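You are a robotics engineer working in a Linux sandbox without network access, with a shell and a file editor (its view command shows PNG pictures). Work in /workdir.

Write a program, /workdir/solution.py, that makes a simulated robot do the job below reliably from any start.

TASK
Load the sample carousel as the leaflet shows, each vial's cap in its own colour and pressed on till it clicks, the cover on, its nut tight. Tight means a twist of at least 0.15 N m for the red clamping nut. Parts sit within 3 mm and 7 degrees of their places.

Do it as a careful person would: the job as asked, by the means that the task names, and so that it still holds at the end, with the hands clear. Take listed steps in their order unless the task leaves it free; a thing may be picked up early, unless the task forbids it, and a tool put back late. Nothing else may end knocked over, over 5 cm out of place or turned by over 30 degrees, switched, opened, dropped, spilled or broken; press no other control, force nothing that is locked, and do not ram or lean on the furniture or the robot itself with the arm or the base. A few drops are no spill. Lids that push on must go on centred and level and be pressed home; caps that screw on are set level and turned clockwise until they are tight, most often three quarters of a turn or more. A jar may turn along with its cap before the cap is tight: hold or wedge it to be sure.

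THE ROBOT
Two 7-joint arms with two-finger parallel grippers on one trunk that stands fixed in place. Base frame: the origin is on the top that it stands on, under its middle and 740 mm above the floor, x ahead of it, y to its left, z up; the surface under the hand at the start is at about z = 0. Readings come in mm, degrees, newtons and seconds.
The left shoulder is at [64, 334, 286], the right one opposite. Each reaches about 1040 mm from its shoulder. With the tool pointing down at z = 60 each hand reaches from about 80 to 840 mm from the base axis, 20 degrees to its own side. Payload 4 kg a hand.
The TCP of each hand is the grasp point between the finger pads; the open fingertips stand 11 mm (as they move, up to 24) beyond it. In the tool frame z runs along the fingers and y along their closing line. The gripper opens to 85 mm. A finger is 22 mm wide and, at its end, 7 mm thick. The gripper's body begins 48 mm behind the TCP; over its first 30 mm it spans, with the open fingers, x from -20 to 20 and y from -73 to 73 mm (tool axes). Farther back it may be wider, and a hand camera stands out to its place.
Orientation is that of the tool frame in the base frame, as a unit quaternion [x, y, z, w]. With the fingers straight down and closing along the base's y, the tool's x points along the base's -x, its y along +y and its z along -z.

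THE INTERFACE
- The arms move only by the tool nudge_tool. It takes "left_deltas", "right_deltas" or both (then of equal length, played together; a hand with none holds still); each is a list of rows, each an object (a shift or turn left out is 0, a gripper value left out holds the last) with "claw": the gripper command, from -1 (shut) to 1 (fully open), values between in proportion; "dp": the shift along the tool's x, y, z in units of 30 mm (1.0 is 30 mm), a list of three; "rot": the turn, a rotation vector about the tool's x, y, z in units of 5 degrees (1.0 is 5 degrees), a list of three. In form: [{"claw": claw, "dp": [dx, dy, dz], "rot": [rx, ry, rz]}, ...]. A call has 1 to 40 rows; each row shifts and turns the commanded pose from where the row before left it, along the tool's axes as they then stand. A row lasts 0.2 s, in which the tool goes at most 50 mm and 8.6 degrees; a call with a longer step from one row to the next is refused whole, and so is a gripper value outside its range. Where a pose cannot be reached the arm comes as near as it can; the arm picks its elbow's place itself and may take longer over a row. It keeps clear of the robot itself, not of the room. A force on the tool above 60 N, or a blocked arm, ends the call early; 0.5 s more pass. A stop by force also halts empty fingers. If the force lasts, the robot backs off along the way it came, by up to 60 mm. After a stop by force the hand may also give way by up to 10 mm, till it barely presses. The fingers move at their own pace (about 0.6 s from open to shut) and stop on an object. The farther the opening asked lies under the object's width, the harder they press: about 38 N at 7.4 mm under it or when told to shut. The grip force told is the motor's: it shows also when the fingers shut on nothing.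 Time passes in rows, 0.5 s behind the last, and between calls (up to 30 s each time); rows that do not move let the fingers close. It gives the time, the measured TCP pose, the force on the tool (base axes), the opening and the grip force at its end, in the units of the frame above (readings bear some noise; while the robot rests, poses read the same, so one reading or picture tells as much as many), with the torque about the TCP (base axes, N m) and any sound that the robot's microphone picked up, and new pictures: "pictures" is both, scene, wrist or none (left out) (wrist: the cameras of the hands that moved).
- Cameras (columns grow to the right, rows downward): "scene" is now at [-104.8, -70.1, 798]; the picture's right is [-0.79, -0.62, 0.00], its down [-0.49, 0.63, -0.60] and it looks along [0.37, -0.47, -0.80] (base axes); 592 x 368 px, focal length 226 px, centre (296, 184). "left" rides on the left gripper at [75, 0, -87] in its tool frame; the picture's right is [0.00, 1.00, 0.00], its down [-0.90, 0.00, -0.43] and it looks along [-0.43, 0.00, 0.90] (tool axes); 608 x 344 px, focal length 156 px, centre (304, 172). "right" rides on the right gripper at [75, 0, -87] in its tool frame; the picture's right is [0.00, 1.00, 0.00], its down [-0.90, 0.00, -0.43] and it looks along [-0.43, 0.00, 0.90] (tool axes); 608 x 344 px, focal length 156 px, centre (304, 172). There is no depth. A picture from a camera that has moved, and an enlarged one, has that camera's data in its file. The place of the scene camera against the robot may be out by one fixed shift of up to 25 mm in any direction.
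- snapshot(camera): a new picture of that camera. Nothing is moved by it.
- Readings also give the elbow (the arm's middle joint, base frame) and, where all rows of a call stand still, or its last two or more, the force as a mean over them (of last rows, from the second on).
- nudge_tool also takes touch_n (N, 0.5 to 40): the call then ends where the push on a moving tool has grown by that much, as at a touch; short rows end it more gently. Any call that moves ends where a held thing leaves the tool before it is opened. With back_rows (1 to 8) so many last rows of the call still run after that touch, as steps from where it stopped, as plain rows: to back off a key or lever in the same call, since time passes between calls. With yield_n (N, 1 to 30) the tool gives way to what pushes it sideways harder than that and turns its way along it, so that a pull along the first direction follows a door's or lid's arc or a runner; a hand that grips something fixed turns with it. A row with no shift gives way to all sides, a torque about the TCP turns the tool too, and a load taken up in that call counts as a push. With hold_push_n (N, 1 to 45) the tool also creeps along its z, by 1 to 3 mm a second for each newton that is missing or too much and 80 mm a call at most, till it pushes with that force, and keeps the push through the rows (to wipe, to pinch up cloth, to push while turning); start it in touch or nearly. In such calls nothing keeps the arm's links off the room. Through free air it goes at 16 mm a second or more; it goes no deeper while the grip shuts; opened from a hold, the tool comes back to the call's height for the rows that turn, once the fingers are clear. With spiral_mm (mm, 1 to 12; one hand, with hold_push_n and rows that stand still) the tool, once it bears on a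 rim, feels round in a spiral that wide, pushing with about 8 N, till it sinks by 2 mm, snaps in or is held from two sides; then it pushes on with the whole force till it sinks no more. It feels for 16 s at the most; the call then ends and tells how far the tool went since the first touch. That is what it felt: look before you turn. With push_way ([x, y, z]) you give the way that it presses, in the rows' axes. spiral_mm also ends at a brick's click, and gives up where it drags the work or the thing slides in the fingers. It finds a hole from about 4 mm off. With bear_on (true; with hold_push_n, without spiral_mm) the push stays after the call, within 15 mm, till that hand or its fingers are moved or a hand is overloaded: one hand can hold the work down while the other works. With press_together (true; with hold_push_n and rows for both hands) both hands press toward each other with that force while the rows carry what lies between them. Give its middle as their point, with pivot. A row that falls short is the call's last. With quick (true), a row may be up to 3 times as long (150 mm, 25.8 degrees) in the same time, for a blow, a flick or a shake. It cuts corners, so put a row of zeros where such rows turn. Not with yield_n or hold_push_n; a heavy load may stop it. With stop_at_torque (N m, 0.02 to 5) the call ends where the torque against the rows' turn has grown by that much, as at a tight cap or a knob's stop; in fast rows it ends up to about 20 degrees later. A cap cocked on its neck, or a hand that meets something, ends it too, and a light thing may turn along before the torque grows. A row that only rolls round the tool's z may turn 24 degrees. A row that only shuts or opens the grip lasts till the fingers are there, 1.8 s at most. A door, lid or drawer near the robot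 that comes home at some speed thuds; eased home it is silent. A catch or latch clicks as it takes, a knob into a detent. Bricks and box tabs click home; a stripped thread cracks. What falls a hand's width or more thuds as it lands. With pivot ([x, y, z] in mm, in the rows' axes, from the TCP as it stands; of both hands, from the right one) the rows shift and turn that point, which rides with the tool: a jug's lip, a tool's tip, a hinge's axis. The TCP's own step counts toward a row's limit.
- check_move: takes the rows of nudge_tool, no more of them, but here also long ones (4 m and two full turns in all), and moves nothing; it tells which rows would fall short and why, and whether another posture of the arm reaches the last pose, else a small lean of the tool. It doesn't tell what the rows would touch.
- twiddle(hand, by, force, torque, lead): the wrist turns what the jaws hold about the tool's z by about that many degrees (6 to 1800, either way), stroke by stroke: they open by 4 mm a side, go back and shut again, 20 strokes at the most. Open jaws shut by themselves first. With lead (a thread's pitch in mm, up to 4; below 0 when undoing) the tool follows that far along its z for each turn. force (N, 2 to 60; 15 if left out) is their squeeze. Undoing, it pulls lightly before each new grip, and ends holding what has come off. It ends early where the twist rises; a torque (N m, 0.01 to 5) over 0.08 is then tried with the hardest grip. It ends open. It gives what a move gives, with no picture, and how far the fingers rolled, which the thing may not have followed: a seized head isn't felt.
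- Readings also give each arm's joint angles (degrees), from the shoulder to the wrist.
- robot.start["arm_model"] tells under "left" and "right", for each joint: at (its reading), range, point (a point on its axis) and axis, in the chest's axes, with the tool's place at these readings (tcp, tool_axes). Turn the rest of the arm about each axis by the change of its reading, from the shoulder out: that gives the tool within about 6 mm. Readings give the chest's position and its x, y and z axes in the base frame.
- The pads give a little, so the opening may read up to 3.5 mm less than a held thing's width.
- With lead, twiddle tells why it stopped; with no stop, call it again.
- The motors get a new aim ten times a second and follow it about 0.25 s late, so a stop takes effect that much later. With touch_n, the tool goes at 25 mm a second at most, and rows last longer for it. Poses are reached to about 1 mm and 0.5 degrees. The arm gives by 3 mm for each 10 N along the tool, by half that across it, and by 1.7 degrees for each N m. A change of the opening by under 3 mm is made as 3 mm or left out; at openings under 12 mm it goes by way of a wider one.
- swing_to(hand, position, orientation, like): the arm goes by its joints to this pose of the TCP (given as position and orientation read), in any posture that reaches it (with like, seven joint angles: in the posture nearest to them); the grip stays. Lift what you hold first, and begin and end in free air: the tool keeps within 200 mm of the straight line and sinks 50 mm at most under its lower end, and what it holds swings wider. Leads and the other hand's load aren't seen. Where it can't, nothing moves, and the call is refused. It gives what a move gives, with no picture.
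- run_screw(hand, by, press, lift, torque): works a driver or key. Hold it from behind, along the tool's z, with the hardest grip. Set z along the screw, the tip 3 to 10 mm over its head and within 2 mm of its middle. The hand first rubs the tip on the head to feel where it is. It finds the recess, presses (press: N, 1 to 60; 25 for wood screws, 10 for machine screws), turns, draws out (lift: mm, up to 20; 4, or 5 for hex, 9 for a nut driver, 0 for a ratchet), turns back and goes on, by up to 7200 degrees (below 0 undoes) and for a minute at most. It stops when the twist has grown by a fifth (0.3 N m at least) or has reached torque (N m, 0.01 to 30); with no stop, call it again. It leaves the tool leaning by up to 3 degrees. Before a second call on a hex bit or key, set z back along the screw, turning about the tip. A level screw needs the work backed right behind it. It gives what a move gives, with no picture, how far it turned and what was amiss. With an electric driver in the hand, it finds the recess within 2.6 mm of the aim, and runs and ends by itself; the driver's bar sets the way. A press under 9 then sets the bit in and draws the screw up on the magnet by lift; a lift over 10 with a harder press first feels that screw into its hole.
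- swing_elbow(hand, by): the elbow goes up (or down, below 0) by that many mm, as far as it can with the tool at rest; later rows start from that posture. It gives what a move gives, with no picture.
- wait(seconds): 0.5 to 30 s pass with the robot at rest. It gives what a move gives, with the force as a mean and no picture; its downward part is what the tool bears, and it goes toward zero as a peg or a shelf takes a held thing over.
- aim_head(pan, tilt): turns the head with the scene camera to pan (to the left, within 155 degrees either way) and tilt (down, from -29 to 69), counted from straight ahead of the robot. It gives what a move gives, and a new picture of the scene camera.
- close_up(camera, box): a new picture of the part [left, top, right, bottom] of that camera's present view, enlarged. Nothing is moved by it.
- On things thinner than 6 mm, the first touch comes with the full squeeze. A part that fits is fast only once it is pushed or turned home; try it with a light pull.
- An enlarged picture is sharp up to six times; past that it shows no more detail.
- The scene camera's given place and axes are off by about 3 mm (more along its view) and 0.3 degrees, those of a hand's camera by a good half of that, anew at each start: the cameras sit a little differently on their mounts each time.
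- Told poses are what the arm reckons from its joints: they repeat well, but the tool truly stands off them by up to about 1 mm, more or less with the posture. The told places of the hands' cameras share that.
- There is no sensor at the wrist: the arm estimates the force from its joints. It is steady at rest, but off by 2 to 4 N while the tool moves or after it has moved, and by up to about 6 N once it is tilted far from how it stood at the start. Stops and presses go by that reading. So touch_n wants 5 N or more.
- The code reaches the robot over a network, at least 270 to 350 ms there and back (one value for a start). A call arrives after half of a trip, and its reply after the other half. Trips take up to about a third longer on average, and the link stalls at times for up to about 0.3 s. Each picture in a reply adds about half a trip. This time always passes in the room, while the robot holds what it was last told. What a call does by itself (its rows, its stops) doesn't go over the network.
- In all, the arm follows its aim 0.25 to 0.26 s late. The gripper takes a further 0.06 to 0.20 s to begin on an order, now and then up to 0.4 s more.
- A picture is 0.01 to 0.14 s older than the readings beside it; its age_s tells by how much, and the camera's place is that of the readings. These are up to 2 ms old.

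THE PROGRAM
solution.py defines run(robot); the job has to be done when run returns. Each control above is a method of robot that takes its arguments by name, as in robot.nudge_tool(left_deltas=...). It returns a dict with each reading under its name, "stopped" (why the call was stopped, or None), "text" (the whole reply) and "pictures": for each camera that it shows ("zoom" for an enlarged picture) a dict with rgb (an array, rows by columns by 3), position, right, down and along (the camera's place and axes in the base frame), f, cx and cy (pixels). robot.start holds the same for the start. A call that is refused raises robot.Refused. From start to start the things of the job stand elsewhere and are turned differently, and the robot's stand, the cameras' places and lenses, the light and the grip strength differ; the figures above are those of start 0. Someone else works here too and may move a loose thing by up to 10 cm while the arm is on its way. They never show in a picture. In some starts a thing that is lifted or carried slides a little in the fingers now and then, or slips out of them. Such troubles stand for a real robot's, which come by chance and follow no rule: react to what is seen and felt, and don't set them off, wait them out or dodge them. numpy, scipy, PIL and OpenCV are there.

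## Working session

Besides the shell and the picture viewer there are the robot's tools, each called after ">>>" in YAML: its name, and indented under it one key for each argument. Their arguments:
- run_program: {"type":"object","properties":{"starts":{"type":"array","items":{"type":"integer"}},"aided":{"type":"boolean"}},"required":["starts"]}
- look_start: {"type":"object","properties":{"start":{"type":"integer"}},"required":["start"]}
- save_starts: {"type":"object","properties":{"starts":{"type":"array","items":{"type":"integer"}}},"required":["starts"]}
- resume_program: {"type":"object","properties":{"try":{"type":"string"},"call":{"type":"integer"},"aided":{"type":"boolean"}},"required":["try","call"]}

Start 0 reads:
time_s: 0.0
left_position: [376.1, -1.8, 255.1]
left_orientation: [0.0, 1.0, 0.0, 0.0]
left_force: [0.0, 0.0, 0.0]
left_ft_torque: [0.0, 0.0, 0.0]
left_gripper_width: 85.2
left_finger_force: 0.1
left_joint angles: [48.6, 22.8, 3.4, 87.5, -1.4, 69.7, 135.0]
left_elbow: [172.1, 210.9, 674.1]
right_position: [418.7, -625.0, 320.7]
right_orientation: [0.001, 1.0, 0.002, 0.002]
right_force: [0.0, 0.0, 0.0]
right_ft_torque: [0.0, 0.0, 0.0]
right_gripper_width: 85.2
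right_finger_force: 0.0
right_joint angles: [-26.4, 21.7, 20.4, 77.8, -7.7, 81.8, -133.6]
right_elbow: [198.9, -405.1, 675.9]
chest position: [-0.2, -0.1, 285.9]
chest axes: [[1.0, 0.0, 0.0], [0.0, 1.0, 0.0], [0.0, 0.0, 1.0]]
head pan, tilt: [-51.8, 53.0]
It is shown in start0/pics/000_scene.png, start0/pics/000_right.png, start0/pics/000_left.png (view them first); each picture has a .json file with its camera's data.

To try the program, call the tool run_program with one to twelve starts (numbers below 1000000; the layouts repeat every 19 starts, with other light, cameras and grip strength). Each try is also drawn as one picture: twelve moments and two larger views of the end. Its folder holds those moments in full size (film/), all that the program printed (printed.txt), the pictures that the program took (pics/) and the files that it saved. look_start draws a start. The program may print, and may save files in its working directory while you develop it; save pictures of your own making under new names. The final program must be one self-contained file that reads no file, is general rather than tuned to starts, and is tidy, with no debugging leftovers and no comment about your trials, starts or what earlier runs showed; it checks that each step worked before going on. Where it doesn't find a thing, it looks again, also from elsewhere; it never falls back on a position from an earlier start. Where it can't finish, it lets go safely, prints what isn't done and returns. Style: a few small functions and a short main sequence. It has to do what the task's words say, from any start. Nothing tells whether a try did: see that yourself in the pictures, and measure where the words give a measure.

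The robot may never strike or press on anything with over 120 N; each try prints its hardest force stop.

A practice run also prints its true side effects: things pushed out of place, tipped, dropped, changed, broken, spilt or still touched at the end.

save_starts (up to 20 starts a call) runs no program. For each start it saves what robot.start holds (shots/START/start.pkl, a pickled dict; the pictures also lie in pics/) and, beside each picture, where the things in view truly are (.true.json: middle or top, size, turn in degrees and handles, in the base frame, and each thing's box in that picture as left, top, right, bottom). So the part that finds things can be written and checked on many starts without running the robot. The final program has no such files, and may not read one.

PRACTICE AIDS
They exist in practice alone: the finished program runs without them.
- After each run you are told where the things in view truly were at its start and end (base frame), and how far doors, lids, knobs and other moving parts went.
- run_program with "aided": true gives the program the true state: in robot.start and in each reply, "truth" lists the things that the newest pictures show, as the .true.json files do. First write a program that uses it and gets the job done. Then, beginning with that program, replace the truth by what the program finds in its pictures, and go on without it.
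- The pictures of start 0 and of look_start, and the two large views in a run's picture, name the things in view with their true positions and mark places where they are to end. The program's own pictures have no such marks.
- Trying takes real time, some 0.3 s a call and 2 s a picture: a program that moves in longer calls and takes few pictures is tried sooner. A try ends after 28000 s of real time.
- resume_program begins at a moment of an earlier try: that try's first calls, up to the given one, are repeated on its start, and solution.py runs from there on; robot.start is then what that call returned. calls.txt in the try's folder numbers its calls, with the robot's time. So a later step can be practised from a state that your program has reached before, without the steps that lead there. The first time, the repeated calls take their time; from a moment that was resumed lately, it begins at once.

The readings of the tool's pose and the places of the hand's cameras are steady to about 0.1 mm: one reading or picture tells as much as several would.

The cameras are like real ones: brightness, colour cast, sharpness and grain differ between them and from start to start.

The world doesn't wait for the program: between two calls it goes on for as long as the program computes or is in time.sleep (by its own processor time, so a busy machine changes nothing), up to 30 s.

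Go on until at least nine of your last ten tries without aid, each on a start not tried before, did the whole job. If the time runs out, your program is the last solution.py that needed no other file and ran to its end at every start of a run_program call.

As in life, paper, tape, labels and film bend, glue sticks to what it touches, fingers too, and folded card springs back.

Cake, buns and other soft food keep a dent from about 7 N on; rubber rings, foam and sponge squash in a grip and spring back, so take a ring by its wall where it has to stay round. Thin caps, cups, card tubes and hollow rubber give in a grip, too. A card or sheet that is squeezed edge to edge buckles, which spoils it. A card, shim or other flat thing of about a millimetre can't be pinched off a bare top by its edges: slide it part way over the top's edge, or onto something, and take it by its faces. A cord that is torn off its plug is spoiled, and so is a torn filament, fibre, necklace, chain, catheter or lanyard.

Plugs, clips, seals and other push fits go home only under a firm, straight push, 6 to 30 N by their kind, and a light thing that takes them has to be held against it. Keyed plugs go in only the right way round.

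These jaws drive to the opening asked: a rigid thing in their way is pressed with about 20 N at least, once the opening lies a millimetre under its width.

```bash
cd /workdir; ls -laR . | head -60; cat start0/pics/*.json
```

```text
.:
total 16
drwxr-xr-x  4 agent agent 4096 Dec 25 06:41 .
drwxr-xr-x 22 root  root  4096 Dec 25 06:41 ..
drwxr-xr-x  2 agent agent 4096 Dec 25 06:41 pics
drwxr-xr-x  3 agent agent 4096 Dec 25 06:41 start0

./pics:
total 8
drwxr-xr-x 2 agent agent 4096 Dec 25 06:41 .
drwxr-xr-x 4 agent agent 4096 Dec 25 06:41 ..

./start0:
total 12
drwxr-xr-x 3 agent agent 4096 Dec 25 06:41 .
drwxr-xr-x 4 agent agent 4096 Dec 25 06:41 ..
drwxr-xr-x 2 agent agent 4096 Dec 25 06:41 pics

./start0/pics:
total 988
drwxr-xr-x 2 agent agent   4096 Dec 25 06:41 .
drwxr-xr-x 3 agent agent   4096 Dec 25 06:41 ..
-rw-r--r-- 1 agent agent    193 Jan  1  1970 000_left.json
-rw-r--r-- 1 agent agent 310118 Jan  1  1970 000_left.png
-rw-r--r-- 1 agent agent    190 Jan  1  1970 000_right.json
-rw-r--r-- 1 agent agent 294545 Jan  1  1970 000_right.png
-rw-r--r-- 1 agent agent    197 Jan  1  1970 000_scene.json
-rw-r--r-- 1 agent agent 381574 Jan  1  1970 000_scene.png
{"position": [301.0, -1.6, 342.6], "right": [0.0007, 1.0, -0.0002], "down": [0.9027, -0.0005, 0.4302], "along": [0.4302, -0.0005, -0.9027], "f": 155.8, "cx": 304.0, "cy": 172.0, "age_s": 0.029}{"position": [343.2, -625.3, 408.1], "right": [0.0022, 1.0, 0.0023], "down": [0.9014, -0.003, 0.433], "along": [0.433, 0.0011, -0.9014], "f": 155.8, "cx": 304.0, "cy": 172.0, "age_s": 0.044}{"position": [-104.8, -70.1, 798.0], "right": [-0.7857, -0.6186, 0.0], "down": [-0.4941, 0.6276, -0.6017], "along": [0.3722, -0.4728, -0.7987], "f": 225.5, "cx": 296.0, "cy": 184.0, "age_s": 0.035}
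```

View /workdir/start0/pics/000_scene.png

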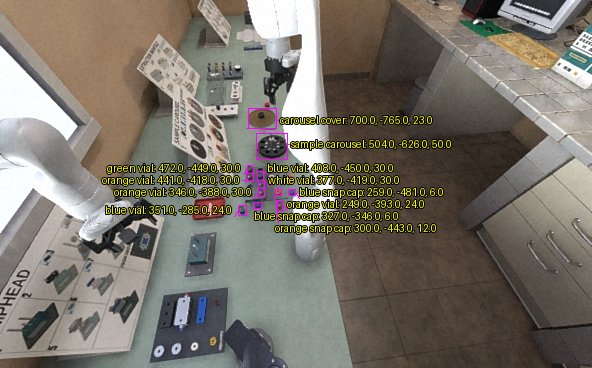

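View /workdir/start0/pics/000_right.png

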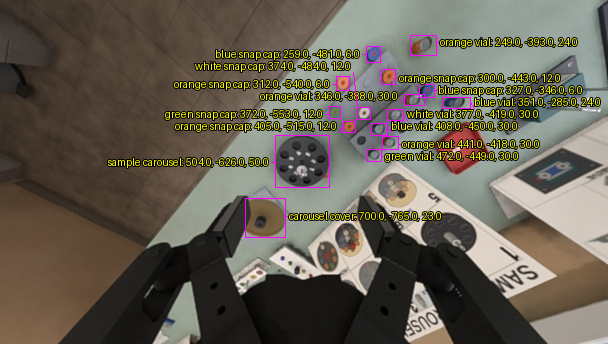

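View /workdir/start0/pics/000_left.png

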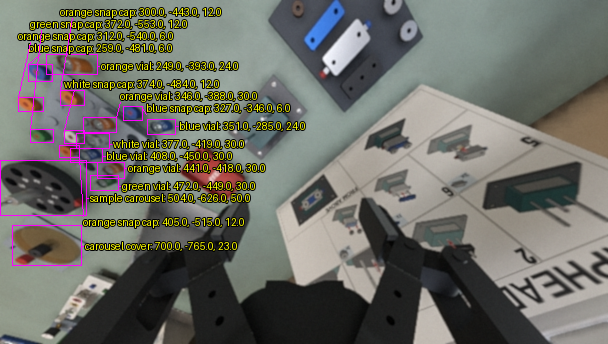

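>>> save_starts:
  starts: [0,1,2,3,4,5,6,7,8,9,10,11,12,13,14,15,16,17,18]

```text
shots/0: start.pkl, pics/000_scene.true.json, pics/000_right.true.json, pics/000_left.true.json
shots/1: start.pkl, pics/000_scene.true.json, pics/000_right.true.json, pics/000_left.true.json
shots/2: start.pkl, pics/000_scene.true.json, pics/000_right.true.json, pics/000_left.true.json
shots/3: start.pkl, pics/000_scene.true.json, pics/000_right.true.json, pics/000_left.true.json
shots/4: start.pkl, pics/000_scene.true.json, pics/000_right.true.json, pics/000_left.true.json
shots/5: start.pkl, pics/000_scene.true.json, pics/000_right.true.json, pics/000_left.true.json
shots/6: start.pkl, pics/000_scene.true.json, pics/000_right.true.json, pics/000_left.true.json
shots/7: start.pkl, pics/000_scene.true.json, pics/000_right.true.json, pics/000_left.true.json
shots/8: start.pkl, pics/000_scene.true.json, pics/000_right.true.json, pics/000_left.true.json
shots/9: start.pkl, pics/000_scene.true.json, pics/000_right.true.json, pics/000_left.true.json
shots/10: start.pkl, pics/000_scene.true.json, pics/000_right.true.json, pics/000_left.true.json
shots/11: start.pkl, pics/000_scene.true.json, pics/000_right.true.json, pics/000_left.true.json
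shots/12: start.pkl, pics/000_scene.true.json, pics/000_right.true.json, pics/000_left.true.json
shots/13: start.pkl, pics/000_scene.true.json, pics/000_right.true.json, pics/000_left.true.json
shots/14: start.pkl, pics/000_scene.true.json, pics/000_right.true.json, pics/000_left.true.json
shots/15: start.pkl, pics/000_scene.true.json, pics/000_right.true.json, pics/000_left.true.json
shots/16: start.pkl, pics/000_scene.true.json, pics/000_right.true.json, pics/000_left.true.json
shots/17: start.pkl, pics/000_scene.true.json, pics/000_right.true.json, pics/000_left.true.json
shots/18: start.pkl, pics/000_scene.true.json, pics/000_right.true.json, pics/000_left.true.json
```

```bash
cd /workdir; ls -R shots | head -40; nproc; free -g; python3 -c "import cv2, scipy, numpy, sys; print(cv2.__version__, scipy.__version__, numpy.__version__, sys.version)"; pip list 2>/dev/null
```

```text
shots:
0
1
10
11
12
13
14
15
16
17
18
2
3
4
5
6
7
8
9

shots/0:
pics
start.pkl

shots/0/pics:
000_left.json
000_left.png
000_left.true.json
000_right.json
000_right.png
000_right.true.json
000_scene.json
000_scene.png
000_scene.true.json

shots/1:
pics
start.pkl

2
               total        used        free      shared  buff/cache   available
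Mem:               3           0           3           0           0           3
Swap:              0           0           0
4.12.0 1.16.1 2.3.5 3.13.15 (main, Aug  5 2026, 12:25:43) [GCC 15.3.0]
```

```bash
cd /workdir; cat shots/0/pics/000_scene.true.json; echo; python3 -c "
import pickle
s=pickle.load(open('shots/0/start.pkl','rb'))
for k,v in s.items():
    if k=='pictures':
        for c,p in v.items(): print(c,{kk:(vv.shape if kk=='rgb' else vv) for kk,vv in p.items()})
    else: print(repr(k),v)
"; python3 - <<'E'
from PIL import Image
W=Image.new('RGB',(592*3,368*3))
for g in range(3):
    W=Image.new('RGB',(592*3,368*3))
    for i in range(9):
        k=g*9+i
        if k<19: W.paste(Image.open(f'/workdir/shots/{k}/pics/000_scene.png'),(592*(i%3),368*(i//3)))
    W.save(f'/workdir/pics/scenes{g}.png')
E
```

```text
{"time_s": 0.0, "things": [{"name": "sample carousel", "centre": [504.0, -626.0, 50.0], "size": [144.0, 156.0, 99.0], "yaw": 150.0, "tilt": 0, "foot_top_z": [0.0, 99.0], "box": [256, 133, 287, 159]}, {"name": "white vial", "centre": [377.0, -419.0, 30.0], "size": [22.0, 22.0, 47.0], "yaw": -45.0, "tilt": 0, "foot_top_z": [6.0, 53.0], "box": [258, 180, 264, 188]}, {"name": "blue vial", "centre": [351.0, -285.0, 24.0], "size": [22.0, 22.0, 47.0], "yaw": 137.0, "tilt": 0, "foot_top_z": [0.0, 47.0], "box": [238, 205, 246, 215]}, {"name": "blue vial", "centre": [408.0, -450.0, 30.0], "size": [22.0, 22.0, 47.0], "yaw": -45.0, "tilt": 0, "foot_top_z": [6.0, 53.0], "box": [257, 171, 263, 180]}, {"name": "orange vial", "centre": [346.0, -388.0, 30.0], "size": [22.0, 22.0, 47.0], "yaw": -45.0, "tilt": 0, "foot_top_z": [6.0, 53.0], "box": [258, 188, 264, 196]}, {"name": "green vial", "centre": [472.0, -449.0, 30.0], "size": [22.0, 22.0, 47.0], "yaw": -45.0, "tilt":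 0, "foot_top_z": [6.0, 53.0], "box": [247, 165, 253, 173]}, {"name": "orange vial", "centre": [249.0, -393.0, 24.0], "size": [22.0, 22.0, 47.0], "yaw": 33.0, "tilt": 0, "foot_top_z": [0.0, 47.0], "box": [277, 201, 283, 210]}, {"name": "orange vial", "centre": [441.0, -418.0, 30.0], "size": [22.0, 22.0, 47.0], "yaw": -45.0, "tilt": 0, "foot_top_z": [6.0, 53.0], "box": [246, 173, 253, 181]}, {"name": "carousel cover", "centre": [700.0, -765.0, 23.0], "size": [152.0, 152.0, 34.0], "yaw": 123.0, "tilt": 0, "foot_top_z": [6.0, 40.0], "box": [248, 108, 276, 128]}, {"name": "white snap cap", "centre": [374.0, -484.0, 12.0], "size": [25.0, 25.0, 12.0], "yaw": 135.0, "tilt": 0, "foot_top_z": [6.0, 18.0]}, {"name": "blue snap cap", "centre": [259.0, -481.0, 6.0], "size": [25.0, 25.0, 12.0], "yaw": -140.0, "tilt": 0, "foot_top_z": [0.0, 12.0], "box": [289, 189, 295, 195]}, {"name": "blue snap cap", "centre": [327.0, -346.0, 6.0], "size": [25.0, 25.0, 12.0], "yaw": -160.0, "tilt": 0, "foot_top_z": [0.0, 12.0], "box": [254, 202, 261, 208]}, {"name": "orange snap cap", "centre": [312.0, -540.0, 6.0], "size": [25.0, 25.0, 12.0], "yaw": 5.0, "tilt": 0, "foot_top_z": [0.0, 12.0]}, {"name": "green snap cap", "centre": [372.0, -553.0, 12.0], "size": [25.0, 25.0, 12.0], "yaw": 90.0, "tilt": 0, "foot_top_z": [6.0, 18.0]}, {"name": "orange snap cap", "centre": [300.0, -443.0, 12.0], "size": [25.0, 25.0, 12.0], "yaw": -23.0, "tilt": 0, "foot_top_z": [6.0, 18.0], "box": [275, 189, 281, 195]}, {"name": "orange snap cap", "centre": [405.0, -515.0, 12.0], "size": [25.0, 25.0, 12.0], "yaw": 135.0, "tilt": 0, "foot_top_z": [6.0, 18.0]}]}
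'stopped' None
'text' time_s: 0.0
left_position: [376.1, -1.8, 255.1]
left_orientation: [0.0, 1.0, 0.0, 0.0]
left_force: [0.0, 0.0, 0.0]
left_ft_torque: [0.0, 0.0, 0.0]
left_gripper_width: 85.2
left_finger_force: 0.1
left_joint angles: [48.6, 22.8, 3.4, 87.5, -1.4, 69.7, 135.0]
left_elbow: [172.1, 210.9, 674.1]
right_position: [418.7, -625.0, 320.7]
right_orientation: [0.001, 1.0, 0.002, 0.002]
right_force: [0.0, 0.0, 0.0]
right_ft_torque: [0.0, 0.0, 0.0]
right_gripper_width: 85.2
right_finger_force: 0.0
right_joint angles: [-26.4, 21.7, 20.4, 77.8, -7.7, 81.8, -133.6]
right_elbow: [198.9, -405.1, 675.9]
chest position: [-0.2, -0.1, 285.9]
chest axes: [[1.0, 0.0, 0.0], [0.0, 1.0, 0.0], [0.0, 0.0, 1.0]]
head pan, tilt: [-51.8, 53.0]
'time_s' 0.0
'left_position' [376.1, -1.8, 255.1]
'left_orientation' [0.0, 1.0, 0.0, 0.0]
'left_force' [0.0, 0.0, 0.0]
'left_ft_torque' [0.0, 0.0, 0.0]
'left_gripper_width' 85.2
'left_finger_force' 0.1
'left_joint angles' [48.6, 22.8, 3.4, 87.5, -1.4, 69.7, 135.0]
'left_elbow' [172.1, 210.9, 674.1]
'right_position' [418.7, -625.0, 320.7]
'right_orientation' [0.001, 1.0, 0.002, 0.002]
'right_force' [0.0, 0.0, 0.0]
'right_ft_torque' [0.0, 0.0, 0.0]
'right_gripper_width' 85.2
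'right_finger_force' 0.0
'right_joint angles' [-26.4, 21.7, 20.4, 77.8, -7.7, 81.8, -133.6]
'right_elbow' [198.9, -405.1, 675.9]
'chest position' [-0.2, -0.1, 285.9]
'chest axes' [[1.0, 0.0, 0.0], [0.0, 1.0, 0.0], [0.0, 0.0, 1.0]]
'head pan, tilt' [-51.8, 53.0]
scene {'position': array([-104.8,  -70.1,  798. ]), 'right': array([-0.7857, -0.6186,  0.    ]), 'down': array([-0.4941,  0.6276, -0.6017]), 'along': array([ 0.3722, -0.4728, -0.7987]), 'f': 225.5, 'cx': 296.0, 'cy': 184.0, 'age_s': 0.035, 'rgb': (368, 592, 3)}
right {'position': array([ 343.2, -625.3,  408.1]), 'right': array([0.0022, 1.    , 0.0023]), 'down': array([ 0.9014, -0.003 ,  0.433 ]), 'along': array([ 0.433 ,  0.0011, -0.9014]), 'f': 155.8, 'cx': 304.0, 'cy': 172.0, 'age_s': 0.044, 'rgb': (344, 608, 3)}
left {'position': array([301. ,  -1.6, 342.6]), 'right': array([ 7.e-04,  1.e+00, -2.e-04]), 'down': array([ 9.027e-01, -5.000e-04,  4.302e-01]), 'along': array([ 4.302e-01, -5.000e-04, -9.027e-01]), 'f': 155.8, 'cx': 304.0, 'cy': 172.0, 'age_s': 0.029, 'rgb': (344, 608, 3)}
'arm_model' {'left': {'at': [48.59, 22.8, 3.42, 87.51, -1.39, 69.74, 135.05], 'range': [[-175.0, 175.0], [-126.0, 126.0], [-175.0, 175.0], [2.0, 145.0], [-175.0, 175.0], [-117.0, 117.0], [-175.0, 175.0]], 'point': [[60.0, 330.0, -128.3], [64.0, 333.6, 0.0], [122.7, 276.6, 194.0], [172.1, 211.0, 387.8], [305.9, 68.4, 315.4], [376.1, -1.9, 278.7], [376.0, -2.0, 111.3]], 'axis': [[0.0, 0.0, -1.0], [0.75, 0.6614, 0.0], [0.2563, -0.2906, 0.9219], [0.7123, 0.7015, 0.0231], [0.6639, -0.6627, -0.3465], [0.7066, 0.7076, 0.0004], [0.0001, 0.0004, -1.0]], 'slides': [False, False, False, False, False, False, False], 'tcp': [376.1, -1.9, -30.8], 'tool_axes': [[-1.0, 0.0001, -0.0001], [0.0001, 1.0, 0.0004], [0.0001, 0.0004, -1.0]]}, 'right': {'at':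 [-26.36, 21.69, 20.36, 77.84, -7.7, 81.79, -133.6], 'range': [[-175.0, 175.0], [-126.0, 126.0], [-175.0, 175.0], [2.0, 145.0], [-175.0, 175.0], [-117.0, 117.0], [-175.0, 175.0]], 'point': [[60.0, -330.0, -128.3], [57.6, -334.8, 0.0], [124.5, -375.0, 195.5], [198.6, -405.1, 390.2], [345.2, -550.2, 359.6], [417.6, -626.1, 344.4], [418.2, -625.5, 177.0]], 'axis': [[0.0, 0.0, 1.0], [0.444, 0.896, 0.0], [-0.3312, 0.1641, -0.9292], [0.706, 0.6965, -0.1286], [-0.6818, 0.7174, 0.1429], [0.7253, 0.6884, 0.004], [-0.0028, -0.0028, 1.0]], 'slides': [False, False, False, False, False, False, False], 'tcp': [418.6, -625.1, 34.9], 'tool_axes': [[-1.0, 0.0016, -0.0028], [0.0016, 1.0, 0.0028], [0.0028, 0.0028, -1.0]]}}
```

View /workdir/pics/scenes0.png

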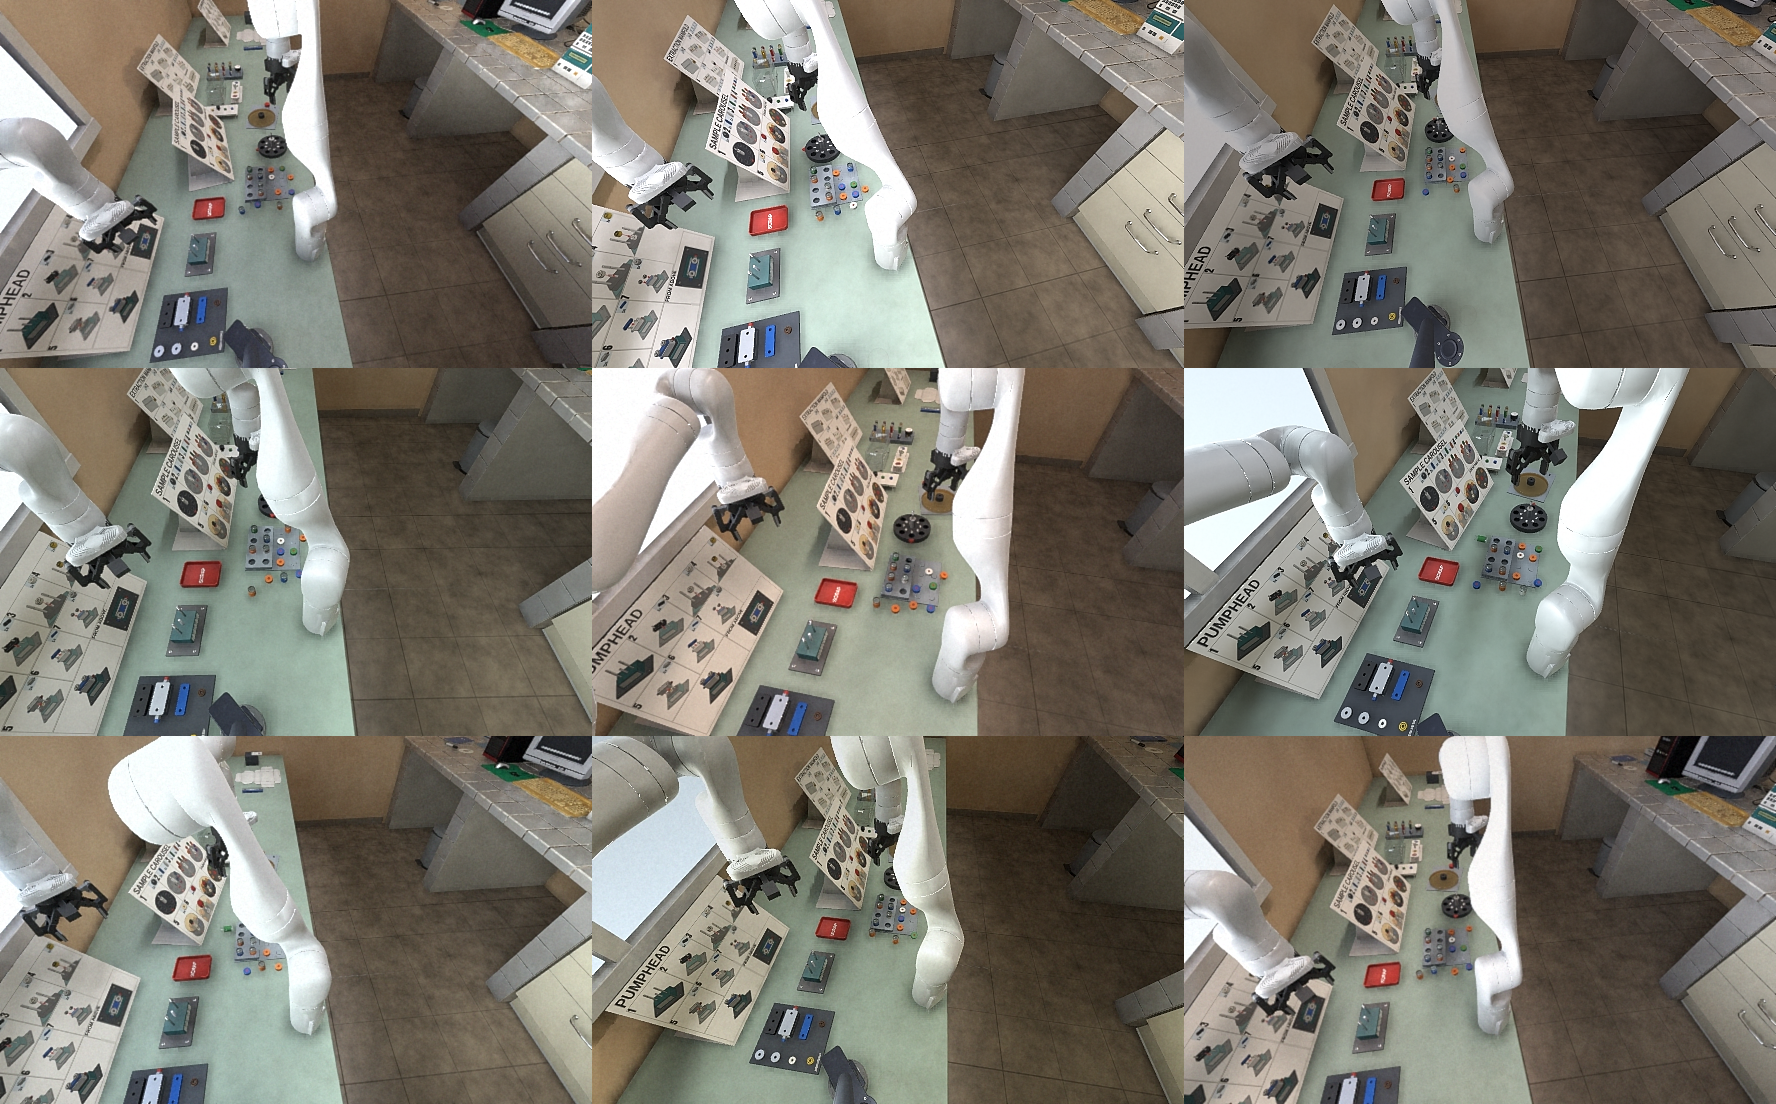

